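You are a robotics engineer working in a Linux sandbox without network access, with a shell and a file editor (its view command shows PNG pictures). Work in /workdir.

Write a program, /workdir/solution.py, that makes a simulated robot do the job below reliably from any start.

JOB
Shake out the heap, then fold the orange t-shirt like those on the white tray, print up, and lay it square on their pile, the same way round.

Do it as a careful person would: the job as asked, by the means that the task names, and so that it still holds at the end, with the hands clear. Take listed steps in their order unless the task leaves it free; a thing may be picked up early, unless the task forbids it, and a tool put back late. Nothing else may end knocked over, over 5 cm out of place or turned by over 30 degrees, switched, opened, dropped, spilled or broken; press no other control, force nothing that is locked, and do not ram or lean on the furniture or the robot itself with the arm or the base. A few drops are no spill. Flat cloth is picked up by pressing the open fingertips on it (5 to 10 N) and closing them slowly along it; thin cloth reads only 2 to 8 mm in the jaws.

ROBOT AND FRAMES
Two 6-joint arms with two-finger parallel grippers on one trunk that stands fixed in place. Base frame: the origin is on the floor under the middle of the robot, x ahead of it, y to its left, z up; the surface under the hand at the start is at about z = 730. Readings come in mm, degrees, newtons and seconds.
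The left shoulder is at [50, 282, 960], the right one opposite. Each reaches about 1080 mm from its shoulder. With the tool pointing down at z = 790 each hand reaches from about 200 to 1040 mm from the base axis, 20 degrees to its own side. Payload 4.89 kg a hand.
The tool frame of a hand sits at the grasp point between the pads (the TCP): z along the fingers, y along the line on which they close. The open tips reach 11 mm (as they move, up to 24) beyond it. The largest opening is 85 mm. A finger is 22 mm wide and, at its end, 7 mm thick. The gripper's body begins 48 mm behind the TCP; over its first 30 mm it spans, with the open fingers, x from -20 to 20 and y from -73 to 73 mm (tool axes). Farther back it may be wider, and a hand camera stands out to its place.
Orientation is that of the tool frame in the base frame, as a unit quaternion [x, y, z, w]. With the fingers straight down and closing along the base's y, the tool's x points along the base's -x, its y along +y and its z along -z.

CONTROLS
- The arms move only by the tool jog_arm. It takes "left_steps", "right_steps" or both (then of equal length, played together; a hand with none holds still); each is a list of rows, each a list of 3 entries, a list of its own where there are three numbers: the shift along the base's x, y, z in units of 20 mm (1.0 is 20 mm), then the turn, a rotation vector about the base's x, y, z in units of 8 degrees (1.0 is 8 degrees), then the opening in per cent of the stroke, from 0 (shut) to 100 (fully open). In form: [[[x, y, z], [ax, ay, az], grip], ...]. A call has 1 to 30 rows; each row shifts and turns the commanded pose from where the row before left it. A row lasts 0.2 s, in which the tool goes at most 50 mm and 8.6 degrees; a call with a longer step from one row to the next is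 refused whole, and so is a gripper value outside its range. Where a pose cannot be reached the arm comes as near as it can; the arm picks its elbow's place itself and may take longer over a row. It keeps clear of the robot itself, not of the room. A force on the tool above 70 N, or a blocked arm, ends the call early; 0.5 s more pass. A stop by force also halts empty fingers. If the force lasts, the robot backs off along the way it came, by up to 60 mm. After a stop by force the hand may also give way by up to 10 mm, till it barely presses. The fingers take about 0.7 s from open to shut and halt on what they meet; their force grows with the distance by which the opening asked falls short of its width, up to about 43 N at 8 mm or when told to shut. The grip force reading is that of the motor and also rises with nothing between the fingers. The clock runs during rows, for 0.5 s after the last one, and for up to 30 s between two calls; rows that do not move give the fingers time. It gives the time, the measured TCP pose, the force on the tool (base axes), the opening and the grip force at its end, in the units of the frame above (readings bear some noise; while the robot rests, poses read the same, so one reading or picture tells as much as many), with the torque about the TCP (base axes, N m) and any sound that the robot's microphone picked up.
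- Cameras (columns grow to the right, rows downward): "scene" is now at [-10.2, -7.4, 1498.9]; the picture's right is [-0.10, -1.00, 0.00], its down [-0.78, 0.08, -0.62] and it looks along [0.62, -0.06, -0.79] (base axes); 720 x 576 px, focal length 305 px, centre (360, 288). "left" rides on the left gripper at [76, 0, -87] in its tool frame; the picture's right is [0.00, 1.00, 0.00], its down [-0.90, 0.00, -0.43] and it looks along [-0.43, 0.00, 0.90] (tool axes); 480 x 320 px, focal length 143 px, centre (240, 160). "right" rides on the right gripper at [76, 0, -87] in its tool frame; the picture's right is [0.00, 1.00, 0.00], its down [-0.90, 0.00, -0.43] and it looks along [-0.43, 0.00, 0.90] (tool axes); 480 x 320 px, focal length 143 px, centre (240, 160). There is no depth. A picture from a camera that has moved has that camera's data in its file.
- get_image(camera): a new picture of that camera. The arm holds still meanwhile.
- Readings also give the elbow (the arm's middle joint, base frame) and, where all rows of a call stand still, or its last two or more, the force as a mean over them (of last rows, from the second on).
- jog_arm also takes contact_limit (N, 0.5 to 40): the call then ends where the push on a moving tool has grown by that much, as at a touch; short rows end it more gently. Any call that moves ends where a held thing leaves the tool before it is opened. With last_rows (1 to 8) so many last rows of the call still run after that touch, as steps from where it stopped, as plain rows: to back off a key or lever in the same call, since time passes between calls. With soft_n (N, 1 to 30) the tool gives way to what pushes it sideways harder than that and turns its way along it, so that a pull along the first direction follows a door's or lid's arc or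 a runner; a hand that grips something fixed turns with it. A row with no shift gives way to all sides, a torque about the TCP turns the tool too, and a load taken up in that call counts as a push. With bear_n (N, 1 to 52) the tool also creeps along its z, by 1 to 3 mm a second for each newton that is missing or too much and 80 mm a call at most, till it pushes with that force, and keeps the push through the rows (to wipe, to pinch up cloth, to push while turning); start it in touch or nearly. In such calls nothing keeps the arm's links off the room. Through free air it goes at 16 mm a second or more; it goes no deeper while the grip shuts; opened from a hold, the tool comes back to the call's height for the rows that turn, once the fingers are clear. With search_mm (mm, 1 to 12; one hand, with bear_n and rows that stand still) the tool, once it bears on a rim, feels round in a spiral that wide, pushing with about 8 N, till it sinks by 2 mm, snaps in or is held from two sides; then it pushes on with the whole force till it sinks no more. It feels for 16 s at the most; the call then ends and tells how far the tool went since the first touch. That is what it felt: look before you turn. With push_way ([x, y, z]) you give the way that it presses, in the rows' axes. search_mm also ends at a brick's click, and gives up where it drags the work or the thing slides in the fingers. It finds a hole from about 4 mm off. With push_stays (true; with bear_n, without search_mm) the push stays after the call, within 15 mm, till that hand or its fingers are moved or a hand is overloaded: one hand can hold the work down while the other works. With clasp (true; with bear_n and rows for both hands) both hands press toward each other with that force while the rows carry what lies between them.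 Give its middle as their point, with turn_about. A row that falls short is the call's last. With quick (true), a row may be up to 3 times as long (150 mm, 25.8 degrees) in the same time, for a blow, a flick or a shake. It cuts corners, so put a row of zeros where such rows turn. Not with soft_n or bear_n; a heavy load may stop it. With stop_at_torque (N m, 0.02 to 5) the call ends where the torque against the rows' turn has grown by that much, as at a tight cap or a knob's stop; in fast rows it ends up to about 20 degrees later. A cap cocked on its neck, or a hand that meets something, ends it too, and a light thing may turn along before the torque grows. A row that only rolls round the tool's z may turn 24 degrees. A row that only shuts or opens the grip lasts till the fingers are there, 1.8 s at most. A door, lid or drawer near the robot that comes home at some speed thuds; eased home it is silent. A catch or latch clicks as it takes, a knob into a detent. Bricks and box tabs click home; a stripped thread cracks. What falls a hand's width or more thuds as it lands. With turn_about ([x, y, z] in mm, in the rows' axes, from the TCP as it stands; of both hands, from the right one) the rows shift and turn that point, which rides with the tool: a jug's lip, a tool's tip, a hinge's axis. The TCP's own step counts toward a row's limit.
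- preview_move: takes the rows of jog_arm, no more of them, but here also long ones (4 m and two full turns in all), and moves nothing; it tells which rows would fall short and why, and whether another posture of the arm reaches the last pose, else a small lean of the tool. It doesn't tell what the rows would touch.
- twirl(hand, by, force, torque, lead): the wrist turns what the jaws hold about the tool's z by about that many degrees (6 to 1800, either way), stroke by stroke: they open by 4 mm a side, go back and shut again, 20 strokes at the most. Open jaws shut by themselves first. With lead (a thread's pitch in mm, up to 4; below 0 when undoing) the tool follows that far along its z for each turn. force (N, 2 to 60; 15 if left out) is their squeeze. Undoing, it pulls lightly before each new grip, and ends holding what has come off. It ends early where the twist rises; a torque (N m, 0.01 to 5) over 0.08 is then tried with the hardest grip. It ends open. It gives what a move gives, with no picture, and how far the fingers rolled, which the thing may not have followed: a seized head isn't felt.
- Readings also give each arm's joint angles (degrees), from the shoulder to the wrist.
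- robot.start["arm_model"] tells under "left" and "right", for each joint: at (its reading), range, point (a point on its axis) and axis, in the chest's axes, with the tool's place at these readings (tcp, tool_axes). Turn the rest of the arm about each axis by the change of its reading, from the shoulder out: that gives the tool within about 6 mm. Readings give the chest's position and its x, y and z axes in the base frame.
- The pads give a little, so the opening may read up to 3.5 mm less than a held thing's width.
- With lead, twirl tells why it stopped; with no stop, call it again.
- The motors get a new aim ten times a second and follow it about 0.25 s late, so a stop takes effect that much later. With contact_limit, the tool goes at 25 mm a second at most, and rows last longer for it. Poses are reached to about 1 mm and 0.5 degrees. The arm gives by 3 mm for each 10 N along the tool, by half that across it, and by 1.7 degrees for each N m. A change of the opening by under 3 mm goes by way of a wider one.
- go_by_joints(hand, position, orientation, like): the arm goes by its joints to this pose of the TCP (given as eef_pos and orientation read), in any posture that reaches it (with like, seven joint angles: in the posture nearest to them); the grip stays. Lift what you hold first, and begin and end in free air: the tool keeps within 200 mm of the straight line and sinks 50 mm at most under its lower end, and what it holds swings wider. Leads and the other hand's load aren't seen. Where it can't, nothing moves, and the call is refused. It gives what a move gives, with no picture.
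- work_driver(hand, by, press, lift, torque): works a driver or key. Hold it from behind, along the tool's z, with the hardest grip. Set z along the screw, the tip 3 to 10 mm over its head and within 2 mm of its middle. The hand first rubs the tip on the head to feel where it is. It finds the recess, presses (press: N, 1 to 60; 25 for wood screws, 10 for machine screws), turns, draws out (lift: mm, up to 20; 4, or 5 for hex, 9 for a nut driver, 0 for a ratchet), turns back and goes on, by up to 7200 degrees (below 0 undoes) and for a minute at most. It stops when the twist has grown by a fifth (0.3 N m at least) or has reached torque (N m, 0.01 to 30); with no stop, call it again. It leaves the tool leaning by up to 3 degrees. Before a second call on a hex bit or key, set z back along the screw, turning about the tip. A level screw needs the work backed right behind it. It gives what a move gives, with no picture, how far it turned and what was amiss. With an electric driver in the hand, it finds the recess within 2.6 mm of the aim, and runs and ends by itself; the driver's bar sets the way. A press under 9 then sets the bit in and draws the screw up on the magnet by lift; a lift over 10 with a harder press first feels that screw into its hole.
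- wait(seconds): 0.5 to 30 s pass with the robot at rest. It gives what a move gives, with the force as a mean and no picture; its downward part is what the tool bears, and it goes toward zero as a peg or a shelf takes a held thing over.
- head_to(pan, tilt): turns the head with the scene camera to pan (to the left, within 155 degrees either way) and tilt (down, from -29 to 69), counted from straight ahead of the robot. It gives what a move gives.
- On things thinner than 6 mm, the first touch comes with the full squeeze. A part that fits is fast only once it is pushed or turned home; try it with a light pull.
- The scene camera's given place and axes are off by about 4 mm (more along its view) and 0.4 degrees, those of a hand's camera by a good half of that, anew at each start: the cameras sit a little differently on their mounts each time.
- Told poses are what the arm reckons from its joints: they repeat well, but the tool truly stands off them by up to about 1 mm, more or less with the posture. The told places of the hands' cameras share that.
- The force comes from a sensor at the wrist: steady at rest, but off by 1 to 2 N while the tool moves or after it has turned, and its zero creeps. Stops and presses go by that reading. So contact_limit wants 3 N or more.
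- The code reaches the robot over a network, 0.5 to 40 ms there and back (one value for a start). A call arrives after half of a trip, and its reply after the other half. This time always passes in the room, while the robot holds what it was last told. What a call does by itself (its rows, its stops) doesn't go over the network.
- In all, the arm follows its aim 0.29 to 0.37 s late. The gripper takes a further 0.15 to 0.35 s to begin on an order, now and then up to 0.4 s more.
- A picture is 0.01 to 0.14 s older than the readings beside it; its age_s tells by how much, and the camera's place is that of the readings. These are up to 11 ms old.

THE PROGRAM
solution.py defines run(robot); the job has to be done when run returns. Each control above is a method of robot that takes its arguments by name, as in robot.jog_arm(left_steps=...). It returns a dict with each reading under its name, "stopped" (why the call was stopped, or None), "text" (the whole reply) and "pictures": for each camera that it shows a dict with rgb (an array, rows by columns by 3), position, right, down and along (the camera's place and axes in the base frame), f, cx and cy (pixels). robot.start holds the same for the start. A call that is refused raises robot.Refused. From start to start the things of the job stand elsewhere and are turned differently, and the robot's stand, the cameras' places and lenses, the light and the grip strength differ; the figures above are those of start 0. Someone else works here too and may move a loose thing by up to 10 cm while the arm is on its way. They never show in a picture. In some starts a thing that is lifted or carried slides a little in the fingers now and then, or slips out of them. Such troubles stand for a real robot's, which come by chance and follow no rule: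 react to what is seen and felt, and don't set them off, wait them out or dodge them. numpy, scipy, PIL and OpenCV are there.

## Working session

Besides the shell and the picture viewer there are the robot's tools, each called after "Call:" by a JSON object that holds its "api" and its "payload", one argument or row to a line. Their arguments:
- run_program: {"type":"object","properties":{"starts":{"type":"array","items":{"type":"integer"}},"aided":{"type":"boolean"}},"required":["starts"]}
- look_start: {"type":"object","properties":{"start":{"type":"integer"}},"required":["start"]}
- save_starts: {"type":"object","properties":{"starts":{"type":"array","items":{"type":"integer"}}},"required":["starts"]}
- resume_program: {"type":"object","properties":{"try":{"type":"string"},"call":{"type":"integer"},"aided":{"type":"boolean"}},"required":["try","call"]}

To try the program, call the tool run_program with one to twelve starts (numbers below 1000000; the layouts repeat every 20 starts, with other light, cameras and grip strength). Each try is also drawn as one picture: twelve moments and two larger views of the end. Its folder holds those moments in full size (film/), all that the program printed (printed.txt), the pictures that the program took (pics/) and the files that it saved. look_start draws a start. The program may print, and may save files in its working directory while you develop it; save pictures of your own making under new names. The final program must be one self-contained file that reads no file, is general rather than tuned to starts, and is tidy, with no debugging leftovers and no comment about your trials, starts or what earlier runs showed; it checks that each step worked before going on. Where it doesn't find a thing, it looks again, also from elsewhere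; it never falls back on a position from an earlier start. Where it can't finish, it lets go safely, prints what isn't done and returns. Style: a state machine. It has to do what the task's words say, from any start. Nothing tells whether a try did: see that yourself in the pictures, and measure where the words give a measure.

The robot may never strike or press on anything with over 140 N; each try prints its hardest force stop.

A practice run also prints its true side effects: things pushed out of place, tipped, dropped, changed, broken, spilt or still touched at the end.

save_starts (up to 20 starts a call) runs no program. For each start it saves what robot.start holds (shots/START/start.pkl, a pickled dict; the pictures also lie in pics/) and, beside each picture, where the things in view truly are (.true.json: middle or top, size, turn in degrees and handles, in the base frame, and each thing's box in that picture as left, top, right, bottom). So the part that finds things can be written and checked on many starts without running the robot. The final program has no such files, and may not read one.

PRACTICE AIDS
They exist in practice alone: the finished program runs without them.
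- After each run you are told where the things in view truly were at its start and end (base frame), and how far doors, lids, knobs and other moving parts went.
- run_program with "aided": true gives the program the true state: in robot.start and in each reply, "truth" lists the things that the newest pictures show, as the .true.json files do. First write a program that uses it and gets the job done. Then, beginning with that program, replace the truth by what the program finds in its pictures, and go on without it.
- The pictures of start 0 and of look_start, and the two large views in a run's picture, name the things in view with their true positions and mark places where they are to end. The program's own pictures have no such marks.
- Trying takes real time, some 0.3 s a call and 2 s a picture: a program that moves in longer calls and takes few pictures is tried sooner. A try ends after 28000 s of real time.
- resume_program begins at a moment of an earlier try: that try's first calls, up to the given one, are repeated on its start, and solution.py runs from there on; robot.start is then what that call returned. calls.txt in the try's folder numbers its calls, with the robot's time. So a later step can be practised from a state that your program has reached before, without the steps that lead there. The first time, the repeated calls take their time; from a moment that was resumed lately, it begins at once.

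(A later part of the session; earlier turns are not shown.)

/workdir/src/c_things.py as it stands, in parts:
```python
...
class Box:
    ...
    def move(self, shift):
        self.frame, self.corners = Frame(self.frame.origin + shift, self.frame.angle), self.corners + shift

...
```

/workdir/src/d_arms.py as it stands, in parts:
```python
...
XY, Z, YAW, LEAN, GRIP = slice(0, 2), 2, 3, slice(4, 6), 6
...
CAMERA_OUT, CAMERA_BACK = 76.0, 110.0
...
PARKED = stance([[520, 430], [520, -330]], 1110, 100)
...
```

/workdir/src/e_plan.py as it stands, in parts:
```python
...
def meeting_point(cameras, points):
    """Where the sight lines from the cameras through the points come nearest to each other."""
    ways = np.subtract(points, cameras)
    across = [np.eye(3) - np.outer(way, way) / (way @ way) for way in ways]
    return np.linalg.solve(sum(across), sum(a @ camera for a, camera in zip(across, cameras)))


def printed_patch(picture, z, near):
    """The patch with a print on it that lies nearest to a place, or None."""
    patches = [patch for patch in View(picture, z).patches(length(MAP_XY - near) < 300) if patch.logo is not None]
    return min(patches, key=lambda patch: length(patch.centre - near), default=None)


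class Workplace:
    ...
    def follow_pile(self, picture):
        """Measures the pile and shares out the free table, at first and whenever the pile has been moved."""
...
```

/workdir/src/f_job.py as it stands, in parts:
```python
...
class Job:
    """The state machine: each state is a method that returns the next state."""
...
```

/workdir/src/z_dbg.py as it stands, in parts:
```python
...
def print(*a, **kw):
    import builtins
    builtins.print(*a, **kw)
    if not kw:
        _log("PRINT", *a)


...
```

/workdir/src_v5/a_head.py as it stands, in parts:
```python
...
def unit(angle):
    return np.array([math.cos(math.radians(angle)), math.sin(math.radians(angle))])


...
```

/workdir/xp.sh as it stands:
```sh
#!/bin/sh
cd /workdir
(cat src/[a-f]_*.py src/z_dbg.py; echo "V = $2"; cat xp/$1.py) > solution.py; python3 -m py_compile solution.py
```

View /workdir/v/a.png

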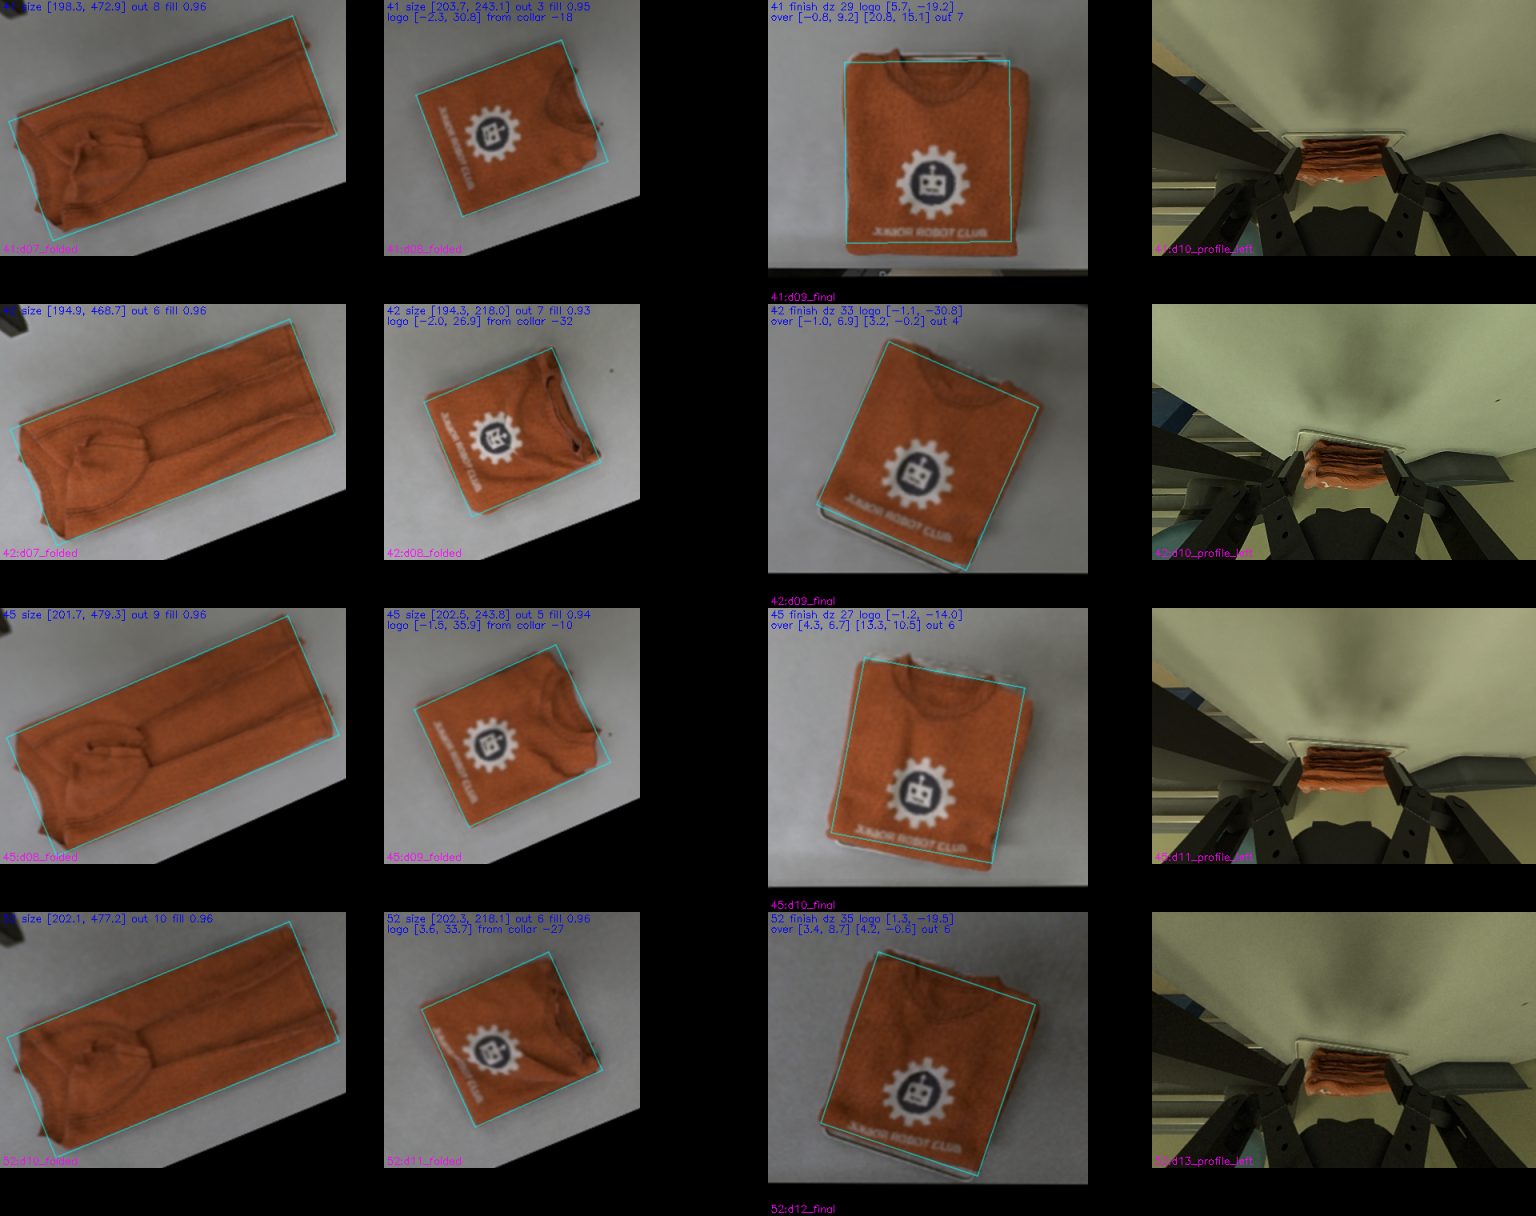

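```bash
cd /workdir; cp -r src src_v6; cat xp/stroke.py | head -30; cat > xp/stereo.py <<'EOF'


def run(robot):
    job = Job(robot)
    hands, place = job.hands, job.place
    hands.move(PARKED)
    place.follow_pile(hands.picture("scene"))
    near, z = place.pile.frame.origin, place.pile_z
    out = {"old": round(z, 1)}
    logs = {}
    for aside, height in ((-200, 300), (200, 300), (0, 330)):
        both, k = PARKED.copy(), 1
        both[k, XY] = near + (0, aside) + (CAMERA_OUT - 0.06 * height) * unit(0)
        both[k, Z], both[k, YAW] = z + height - CAMERA_BACK, 0
        hands.move(both)
        for wait in (0, 1):
            if wait:
                hands.reading = robot.wait(seconds=0.5)
            picture = hands.picture("right")
            patch = printed_patch(picture, z, near)
            logs[aside, wait] = (picture["position"], [*patch.logo, z])
    for wait in (0, 1):
        out["wide%d" % wait] = round(meeting_point(*zip(logs[-200, wait], logs[200, wait]))[2], 1)
        out["a%d" % wait] = round(meeting_point(*zip(logs[-200, wait], logs[0, wait]))[2], 1)
        out["b%d" % wait] = round(meeting_point(*zip(logs[200, wait], logs[0, wait]))[2], 1)
    import builtins
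    builtins.print({k: float(v) for k, v in out.items()})
EOF
./xp.sh stereo 0
```

```text
def run(robot):
    _D["id"] = 17
    try:
        job = Job(_Spy(robot)); hands = job.hands
        points, goals, line = np.array([[831, 10.8], [589.1, -92.3]]), np.array([[846.8, -9.8], [560.5, -115.6]]), 20.1
        globals()["PRESS"] = V["press"]
        way = unit(-69.9)
        down = hands.press(stance(points, TABLE_Z + 2, V["grip"], line + V.get("turn", 0), lean=-V.get("lean", 0) * way))
        end = shifted(down, goals - points)
        hands.move(end, end, step=22.0)
        hands.picture("left"); print("drawn", _D["truth"]["own_corners"][:2], hands.read("wrist_force").tolist())
        inward = np.outer([-1, 1], unit(line))
        if V.get("back"):
            end = shifted(end, V["back"] * inward, V.get("backup", 0))
            hands.move(end, step=22.0)
        if V.get("open"):
            end = shifted(end, up=V.get("openup", 5), grip=V["open"])
            hands.move(end, end, step=22.0)
        hands.move(shifted(end, up=50), step=22.0)
        _snap(job, "lifted", ("left", "right"))
        print("lifted", _D["truth"]["own_corners"][:2], _D["truth"]["top_z"])
    except Exception:
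        print(_tb.format_exc())
    _log("END")
```

Call:
{"api": "run_program", "payload": {
  "starts": [40,41,42,43,45,46,47,49,50,52,59,44],
  "aided": true
}}

```text
start 40: the program ran to its end; ended at 16 s after 18 calls; force stops 0; side effects: none; picture: runs/020_start40/film.png
truly, at the start (base frame, mm): orange club t-shirt middle [556.0, 0.0, 765.0], its own corners (two of the hem, then the upper outer ends) [[637.0, -5.0, 732.0], [561.0, -23.0, 731.0], [539.0, 98.0, 731.0], [617.0, -73.0, 733.0]], the middle of its top edge [465.0, 53.0, 731.0], 17% lying open; folded orange t-shirt middle [419.0, -359.0, 786.0], turned -120.0 degrees; folded orange t-shirt middle [418.0, -362.0, 765.0], turned -118.0 degrees; folded orange t-shirt middle [426.0, -360.0, 744.0], turned -121.0 degrees; white shirt tray middle [422.0, -364.0, 735.0], turned -120.0 degrees; gray shirt tote middle [783.0, -435.0, 772.0], turned 97.0 degrees
truly, at the end (base frame, mm): orange club t-shirt middle [556.0, 0.0, 765.0], its own corners (two of the hem, then the upper outer ends) [[637.0, -5.0, 732.0], [561.0, -23.0, 731.0], [539.0, 98.0, 731.0], [617.0, -73.0, 733.0]], the middle of its top edge [465.0, 53.0, 731.0], 17% lying open; folded orange t-shirt middle [419.0, -359.0, 786.0], turned -120.0 degrees; folded orange t-shirt middle [418.0, -362.0, 765.0], turned -118.0 degrees; folded orange t-shirt middle [426.0, -360.0, 744.0], turned -121.0 degrees; white shirt tray middle [422.0, -364.0, 735.0], turned -120.0 degrees; gray shirt tote middle [783.0, -435.0, 772.0], turned 97.0 degrees
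{'old': 791.5, 'wide0': 792.0, 'a0': 793.1, 'b0': 790.9, 'wide1': 792.6, 'a1': 792.7, 'b1': 792.5}

start 41: the program ran to its end; ended at 16 s after 18 calls; force stops 0; side effects: none; picture: runs/020_start41/film.png
truly, at the start (base frame, mm): orange club t-shirt middle [556.0, 0.0, 765.0], its own corners (two of the hem, then the upper outer ends) [[637.0, -4.0, 732.0], [561.0, -23.0, 731.0], [539.0, 98.0, 731.0], [617.0, -73.0, 733.0]], the middle of its top edge [465.0, 53.0, 731.0], 17% lying open; gray shirt tote middle [795.0, -455.0, 772.0], turned 70.0 degrees; folded orange t-shirt middle [359.0, -380.0, 786.0], turned -89.0 degrees; folded orange t-shirt middle [365.0, -385.0, 765.0], turned -88.0 degrees; folded orange t-shirt middle [367.0, -381.0, 744.0], turned -91.0 degrees; white shirt tray middle [364.0, -383.0, 735.0], turned -90.0 degrees
truly, at the end (base frame, mm): orange club t-shirt middle [556.0, 0.0, 765.0], its own corners (two of the hem, then the upper outer ends) [[637.0, -4.0, 732.0], [561.0, -23.0, 731.0], [539.0, 98.0, 731.0], [617.0, -73.0, 733.0]], the middle of its top edge [465.0, 53.0, 731.0], 17% lying open; folded orange t-shirt middle [359.0, -380.0, 786.0], turned -89.0 degrees; folded orange t-shirt middle [365.0, -385.0, 765.0], turned -88.0 degrees; folded orange t-shirt middle [367.0, -381.0, 744.0], turned -91.0 degrees; white shirt tray middle [364.0, -383.0, 735.0], turned -90.0 degrees
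{'old': 795.4, 'wide0': 794.1, 'a0': 794.2, 'b0': 794.0, 'wide1': 794.6, 'a1': 794.6, 'b1': 794.5}

start 42: the program ran to its end; ended at 17 s after 18 calls; force stops 0; side effects: none; picture: runs/020_start42/film.png
truly, at the start (base frame, mm): orange club t-shirt middle [656.0, 0.0, 765.0], its own corners (two of the hem, then the upper outer ends) [[737.0, -5.0, 732.0], [661.0, -23.0, 731.0], [639.0, 98.0, 731.0], [717.0, -73.0, 733.0]], the middle of its top edge [565.0, 53.0, 731.0], 17% lying open; folded orange t-shirt middle [517.0, -320.0, 786.0], turned -114.0 degrees; folded orange t-shirt middle [516.0, -327.0, 765.0], turned -112.0 degrees; folded orange t-shirt middle [524.0, -322.0, 744.0], turned -115.0 degrees; white shirt tray middle [520.0, -325.0, 735.0], turned -114.0 degrees
truly, at the end (base frame, mm): orange club t-shirt middle [656.0, 0.0, 765.0], its own corners (two of the hem, then the upper outer ends) [[737.0, -5.0, 732.0], [661.0, -23.0, 731.0], [639.0, 98.0, 731.0], [717.0, -73.0, 733.0]], the middle of its top edge [565.0, 53.0, 731.0], 17% lying open; folded orange t-shirt middle [517.0, -320.0, 786.0], turned -114.0 degrees; folded orange t-shirt middle [516.0, -327.0, 765.0], turned -112.0 degrees; folded orange t-shirt middle [524.0, -322.0, 744.0], turned -115.0 degrees; white shirt tray middle [520.0, -325.0, 735.0], turned -114.0 degrees
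{'old': 791.6, 'wide0': 788.5, 'a0': 789.0, 'b0': 788.0, 'wide1': 788.9, 'a1': 789.4, 'b1': 788.5}

start 43: the program ran to its end; ended at 17 s after 18 calls; force stops 0; side effects: none; picture: runs/020_start43/film.png
truly, at the start (base frame, mm): orange club t-shirt middle [556.0, -50.0, 765.0], its own corners (two of the hem, then the upper outer ends) [[637.0, -55.0, 732.0], [561.0, -73.0, 731.0], [539.0, 48.0, 731.0], [617.0, -123.0, 733.0]], the middle of its top edge [465.0, 3.0, 731.0], 17% lying open; gray shirt tote middle [831.0, -478.0, 772.0], turned 96.0 degrees; folded orange t-shirt middle [404.0, -320.0, 786.0], turned -75.0 degrees; folded orange t-shirt middle [410.0, -321.0, 765.0], turned -73.0 degrees; folded orange t-shirt middle [414.0, -313.0, 744.0], turned -76.0 degrees; white shirt tray middle [409.0, -322.0, 735.0], turned -75.0 degrees
truly, at the end (base frame, mm): orange club t-shirt middle [556.0, -50.0, 765.0], its own corners (two of the hem, then the upper outer ends) [[637.0, -55.0, 732.0], [561.0, -73.0, 731.0], [539.0, 48.0, 731.0], [617.0, -123.0, 733.0]], the middle of its top edge [465.0, 3.0, 731.0], 17% lying open; folded orange t-shirt middle [404.0, -320.0, 786.0], turned -75.0 degrees; folded orange t-shirt middle [410.0, -321.0, 765.0], turned -73.0 degrees; folded orange t-shirt middle [414.0, -313.0, 744.0], turned -76.0 degrees; white shirt tray middle [409.0, -322.0, 735.0], turned -75.0 degrees
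{'old': 787.1, 'wide0': 791.5, 'a0': 791.4, 'b0': 791.6, 'wide1': 792.1, 'a1': 791.7, 'b1': 792.4}

start 45: the program ran to its end; ended at 18 s after 18 calls; force stops 0; side effects: none; picture: runs/020_start45/film.png
truly, at the start (base frame, mm): orange club t-shirt middle [574.0, 20.0, 765.0], its own corners (two of the hem, then the upper outer ends) [[493.0, 25.0, 732.0], [569.0, 43.0, 731.0], [591.0, -78.0, 731.0], [513.0, 93.0, 733.0]], the middle of its top edge [665.0, -33.0, 731.0], 17% lying open; folded orange t-shirt middle [376.0, -357.0, 786.0], turned -100.0 degrees; folded orange t-shirt middle [377.0, -371.0, 765.0], turned -99.0 degrees; folded orange t-shirt middle [384.0, -367.0, 744.0], turned -102.0 degrees; white shirt tray middle [380.0, -361.0, 735.0], turned -100.0 degrees; gray shirt tote middle [833.0, -499.0, 772.0], turned 85.0 degrees
truly, at the end (base frame, mm): orange club t-shirt middle [574.0, 20.0, 765.0], its own corners (two of the hem, then the upper outer ends) [[493.0, 25.0, 732.0], [569.0, 43.0, 731.0], [591.0, -78.0, 731.0], [513.0, 93.0, 733.0]], the middle of its top edge [665.0, -33.0, 731.0], 17% lying open; folded orange t-shirt middle [376.0, -357.0, 786.0], turned -100.0 degrees; folded orange t-shirt middle [377.0, -371.0, 765.0], turned -99.0 degrees; folded orange t-shirt middle [384.0, -367.0, 744.0], turned -102.0 degrees; white shirt tray middle [380.0, -361.0, 735.0], turned -100.0 degrees
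{'old': 798.3, 'wide0': 794.4, 'a0': 796.1, 'b0': 792.7, 'wide1': 795.1, 'a1': 796.1, 'b1': 794.1}

start 46: the program ran to its end; ended at 17 s after 18 calls; force stops 0; side effects: none; picture: runs/020_start46/film.png
truly, at the start (base frame, mm): orange club t-shirt middle [574.0, 20.0, 765.0], its own corners (two of the hem, then the upper outer ends) [[493.0, 25.0, 732.0], [569.0, 43.0, 731.0], [591.0, -78.0, 731.0], [513.0, 93.0, 733.0]], the middle of its top edge [665.0, -33.0, 731.0], 17% lying open; gray shirt tote middle [806.0, -444.0, 772.0], turned 84.0 degrees; folded orange t-shirt middle [378.0, -304.0, 786.0], turned -82.0 degrees; folded orange t-shirt middle [385.0, -305.0, 765.0], turned -81.0 degrees; folded orange t-shirt middle [390.0, -299.0, 744.0], turned -84.0 degrees; white shirt tray middle [383.0, -307.0, 735.0], turned -83.0 degrees
truly, at the end (base frame, mm): orange club t-shirt middle [574.0, 20.0, 765.0], its own corners (two of the hem, then the upper outer ends) [[493.0, 25.0, 732.0], [569.0, 43.0, 731.0], [591.0, -78.0, 731.0], [513.0, 93.0, 733.0]], the middle of its top edge [665.0, -33.0, 731.0], 17% lying open; folded orange t-shirt middle [378.0, -304.0, 786.0], turned -82.0 degrees; folded orange t-shirt middle [385.0, -305.0, 765.0], turned -81.0 degrees; folded orange t-shirt middle [390.0, -299.0, 744.0], turned -84.0 degrees; white shirt tray middle [383.0, -307.0, 735.0], turned -83.0 degrees
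{'old': 789.9, 'wide0': 792.4, 'a0': 793.7, 'b0': 791.1, 'wide1': 794.5, 'a1': 794.7, 'b1': 794.4}

start 47: the program ran to its end; ended at 18 s after 18 calls; force stops 0; side effects: none; picture: runs/020_start47/film.png
truly, at the start (base frame, mm): orange club t-shirt middle [674.0, -80.0, 765.0], its own corners (two of the hem, then the upper outer ends) [[593.0, -75.0, 732.0], [669.0, -57.0, 731.0], [691.0, -178.0, 731.0], [613.0, -7.0, 733.0]], the middle of its top edge [765.0, -133.0, 731.0], 17% lying open; folded orange t-shirt middle [490.0, -389.0, 786.0], turned -70.0 degrees; folded orange t-shirt middle [496.0, -394.0, 765.0], turned -69.0 degrees; folded orange t-shirt middle [500.0, -384.0, 744.0], turned -71.0 degrees; white shirt tray middle [495.0, -390.0, 735.0], turned -70.0 degrees; gray shirt tote middle [883.0, -556.0, 772.0], turned 76.0 degrees
truly, at the end (base frame, mm): orange club t-shirt middle [674.0, -80.0, 765.0], its own corners (two of the hem, then the upper outer ends) [[593.0, -75.0, 732.0], [669.0, -57.0, 731.0], [691.0, -178.0, 731.0], [613.0, -7.0, 733.0]], the middle of its top edge [765.0, -133.0, 731.0], 17% lying open; folded orange t-shirt middle [490.0, -389.0, 786.0], turned -70.0 degrees; folded orange t-shirt middle [496.0, -394.0, 765.0], turned -69.0 degrees; folded orange t-shirt middle [500.0, -384.0, 744.0], turned -71.0 degrees; white shirt tray middle [495.0, -390.0, 735.0], turned -70.0 degrees
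{'old': 791.1, 'wide0': 792.2, 'a0': 792.7, 'b0': 791.7, 'wide1': 792.1, 'a1': 792.1, 'b1': 792.1}

start 49: the program ran to its end; ended at 17 s after 18 calls; force stops 0; side effects: none; picture: runs/020_start49/film.png
truly, at the start (base frame, mm): orange club t-shirt middle [574.0, 20.0, 765.0], its own corners (two of the hem, then the upper outer ends) [[493.0, 25.0, 732.0], [569.0, 43.0, 731.0], [591.0, -78.0, 731.0], [513.0, 93.0, 733.0]], the middle of its top edge [665.0, -33.0, 731.0], 17% lying open; folded orange t-shirt middle [372.0, -366.0, 786.0], turned -84.0 degrees; folded orange t-shirt middle [378.0, -367.0, 765.0], turned -82.0 degrees; gray shirt tote middle [822.0, -393.0, 772.0], turned 98.0 degrees; folded orange t-shirt middle [384.0, -362.0, 744.0], turned -85.0 degrees; white shirt tray middle [377.0, -369.0, 735.0], turned -84.0 degrees
truly, at the end (base frame, mm): orange club t-shirt middle [574.0, 20.0, 765.0], its own corners (two of the hem, then the upper outer ends) [[493.0, 25.0, 732.0], [569.0, 43.0, 731.0], [591.0, -78.0, 731.0], [513.0, 93.0, 733.0]], the middle of its top edge [665.0, -33.0, 731.0], 17% lying open; folded orange t-shirt middle [372.0, -366.0, 786.0], turned -84.0 degrees; folded orange t-shirt middle [378.0, -367.0, 765.0], turned -82.0 degrees; folded orange t-shirt middle [384.0, -362.0, 744.0], turned -85.0 degrees; white shirt tray middle [377.0, -369.0, 735.0], turned -84.0 degrees
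{'old': 795.0, 'wide0': 793.8, 'a0': 794.4, 'b0': 793.2, 'wide1': 794.3, 'a1': 794.1, 'b1': 794.4}

start 50: the program ran to its end; ended at 17 s after 18 calls; force stops 0; side effects: none; picture: runs/020_start50/film.png
truly, at the start (base frame, mm): orange club t-shirt middle [574.0, 20.0, 765.0], its own corners (two of the hem, then the upper outer ends) [[493.0, 25.0, 732.0], [569.0, 43.0, 731.0], [591.0, -78.0, 731.0], [513.0, 93.0, 733.0]], the middle of its top edge [665.0, -33.0, 731.0], 17% lying open; folded orange t-shirt middle [398.0, -358.0, 786.0], turned -107.0 degrees; folded orange t-shirt middle [399.0, -371.0, 765.0], turned -105.0 degrees; folded orange t-shirt middle [406.0, -364.0, 744.0], turned -108.0 degrees
truly, at the end (base frame, mm): orange club t-shirt middle [574.0, 20.0, 765.0], its own corners (two of the hem, then the upper outer ends) [[493.0, 25.0, 732.0], [569.0, 43.0, 731.0], [591.0, -78.0, 731.0], [513.0, 93.0, 733.0]], the middle of its top edge [665.0, -33.0, 731.0], 17% lying open; folded orange t-shirt middle [398.0, -358.0, 786.0], turned -107.0 degrees; folded orange t-shirt middle [399.0, -371.0, 765.0], turned -105.0 degrees; folded orange t-shirt middle [406.0, -364.0, 744.0], turned -108.0 degrees; white shirt tray middle [402.0, -362.0, 735.0], turned -107.0 degrees
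{'old': 784.3, 'wide0': 786.9, 'a0': 787.2, 'b0': 786.7, 'wide1': 787.9, 'a1': 787.8, 'b1': 788.0}

start 52: the program ran to its end; ended at 17 s after 18 calls; force stops 0; side effects: none; picture: runs/020_start52/film.png
truly, at the start (base frame, mm): orange club t-shirt middle [574.0, 20.0, 765.0], its own corners (two of the hem, then the upper outer ends) [[493.0, 25.0, 732.0], [569.0, 43.0, 731.0], [591.0, -78.0, 731.0], [513.0, 93.0, 733.0]], the middle of its top edge [665.0, -33.0, 731.0], 17% lying open; gray shirt tote middle [826.0, -488.0, 772.0], turned 89.0 degrees; folded orange t-shirt middle [392.0, -327.0, 786.0], turned -108.0 degrees; folded orange t-shirt middle [392.0, -338.0, 765.0], turned -107.0 degrees; folded orange t-shirt middle [399.0, -332.0, 744.0], turned -110.0 degrees; white shirt tray middle [395.0, -331.0, 735.0], turned -109.0 degrees
truly, at the end (base frame, mm): orange club t-shirt middle [574.0, 20.0, 765.0], its own corners (two of the hem, then the upper outer ends) [[493.0, 25.0, 732.0], [569.0, 43.0, 731.0], [591.0, -78.0, 731.0], [513.0, 93.0, 733.0]], the middle of its top edge [665.0, -33.0, 731.0], 17% lying open; folded orange t-shirt middle [392.0, -327.0, 786.0], turned -108.0 degrees; folded orange t-shirt middle [392.0, -338.0, 765.0], turned -107.0 degrees; folded orange t-shirt middle [399.0, -332.0, 744.0], turned -110.0 degrees; white shirt tray middle [395.0, -331.0, 735.0], turned -109.0 degrees
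{'old': 792.0, 'wide0': 795.1, 'a0': 796.8, 'b0': 793.3, 'wide1': 794.8, 'a1': 795.2, 'b1': 794.5}

start 59: the program ran to its end; ended at 17 s after 18 calls; force stops 0; side effects: none; picture: runs/020_start59/film.png
truly, at the start (base frame, mm): orange club t-shirt middle [556.0, 0.0, 765.0], its own corners (two of the hem, then the upper outer ends) [[637.0, -4.0, 732.0], [561.0, -23.0, 731.0], [539.0, 98.0, 731.0], [617.0, -73.0, 733.0]], the middle of its top edge [465.0, 53.0, 731.0], 17% lying open; folded orange t-shirt middle [419.0, -250.0, 786.0], turned -75.0 degrees; folded orange t-shirt middle [426.0, -251.0, 765.0], turned -74.0 degrees; folded orange t-shirt middle [430.0, -243.0, 744.0], turned -76.0 degrees; white shirt tray middle [424.0, -252.0, 735.0], turned -75.0 degrees; gray shirt tote middle [829.0, -506.0, 772.0], turned 86.0 degrees
truly, at the end (base frame, mm): orange club t-shirt middle [556.0, 0.0, 765.0], its own corners (two of the hem, then the upper outer ends) [[637.0, -4.0, 732.0], [561.0, -23.0, 731.0], [539.0, 98.0, 731.0], [617.0, -73.0, 733.0]], the middle of its top edge [465.0, 53.0, 731.0], 17% lying open; folded orange t-shirt middle [419.0, -250.0, 786.0], turned -75.0 degrees; folded orange t-shirt middle [426.0, -251.0, 765.0], turned -74.0 degrees; folded orange t-shirt middle [430.0, -243.0, 744.0], turned -76.0 degrees; white shirt tray middle [424.0, -252.0, 735.0], turned -75.0 degrees
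{'old': 785.4, 'wide0': 790.3, 'a0': 791.6, 'b0': 789.0, 'wide1': 791.7, 'a1': 792.1, 'b1': 791.4}

start 44: the program ran to its end; ended at 17 s after 18 calls; force stops 0; side effects: none; picture: runs/020_start44/film.png
truly, at the start (base frame, mm): orange club t-shirt middle [574.0, 20.0, 765.0], its own corners (two of the hem, then the upper outer ends) [[493.0, 25.0, 732.0], [569.0, 43.0, 731.0], [591.0, -78.0, 731.0], [513.0, 93.0, 733.0]], the middle of its top edge [665.0, -33.0, 731.0], 17% lying open; folded orange t-shirt middle [421.0, -310.0, 786.0], turned -71.0 degrees; folded orange t-shirt middle [427.0, -314.0, 765.0], turned -70.0 degrees; folded orange t-shirt middle [431.0, -304.0, 744.0], turned -73.0 degrees; gray shirt tote middle [820.0, -487.0, 772.0], turned 91.0 degrees; white shirt tray middle [426.0, -311.0, 735.0], turned -71.0 degrees
truly, at the end (base frame, mm): orange club t-shirt middle [574.0, 20.0, 765.0], its own corners (two of the hem, then the upper outer ends) [[493.0, 25.0, 732.0], [569.0, 43.0, 731.0], [591.0, -78.0, 731.0], [513.0, 93.0, 733.0]], the middle of its top edge [665.0, -33.0, 731.0], 17% lying open; folded orange t-shirt middle [421.0, -310.0, 786.0], turned -71.0 degrees; folded orange t-shirt middle [427.0, -314.0, 765.0], turned -70.0 degrees; folded orange t-shirt middle [431.0, -304.0, 744.0], turned -73.0 degrees; white shirt tray middle [426.0, -311.0, 735.0], turned -71.0 degrees
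{'old': 792.3, 'wide0': 792.9, 'a0': 792.6, 'b0': 793.3, 'wide1': 793.6, 'a1': 793.0, 'b1': 794.2}
```

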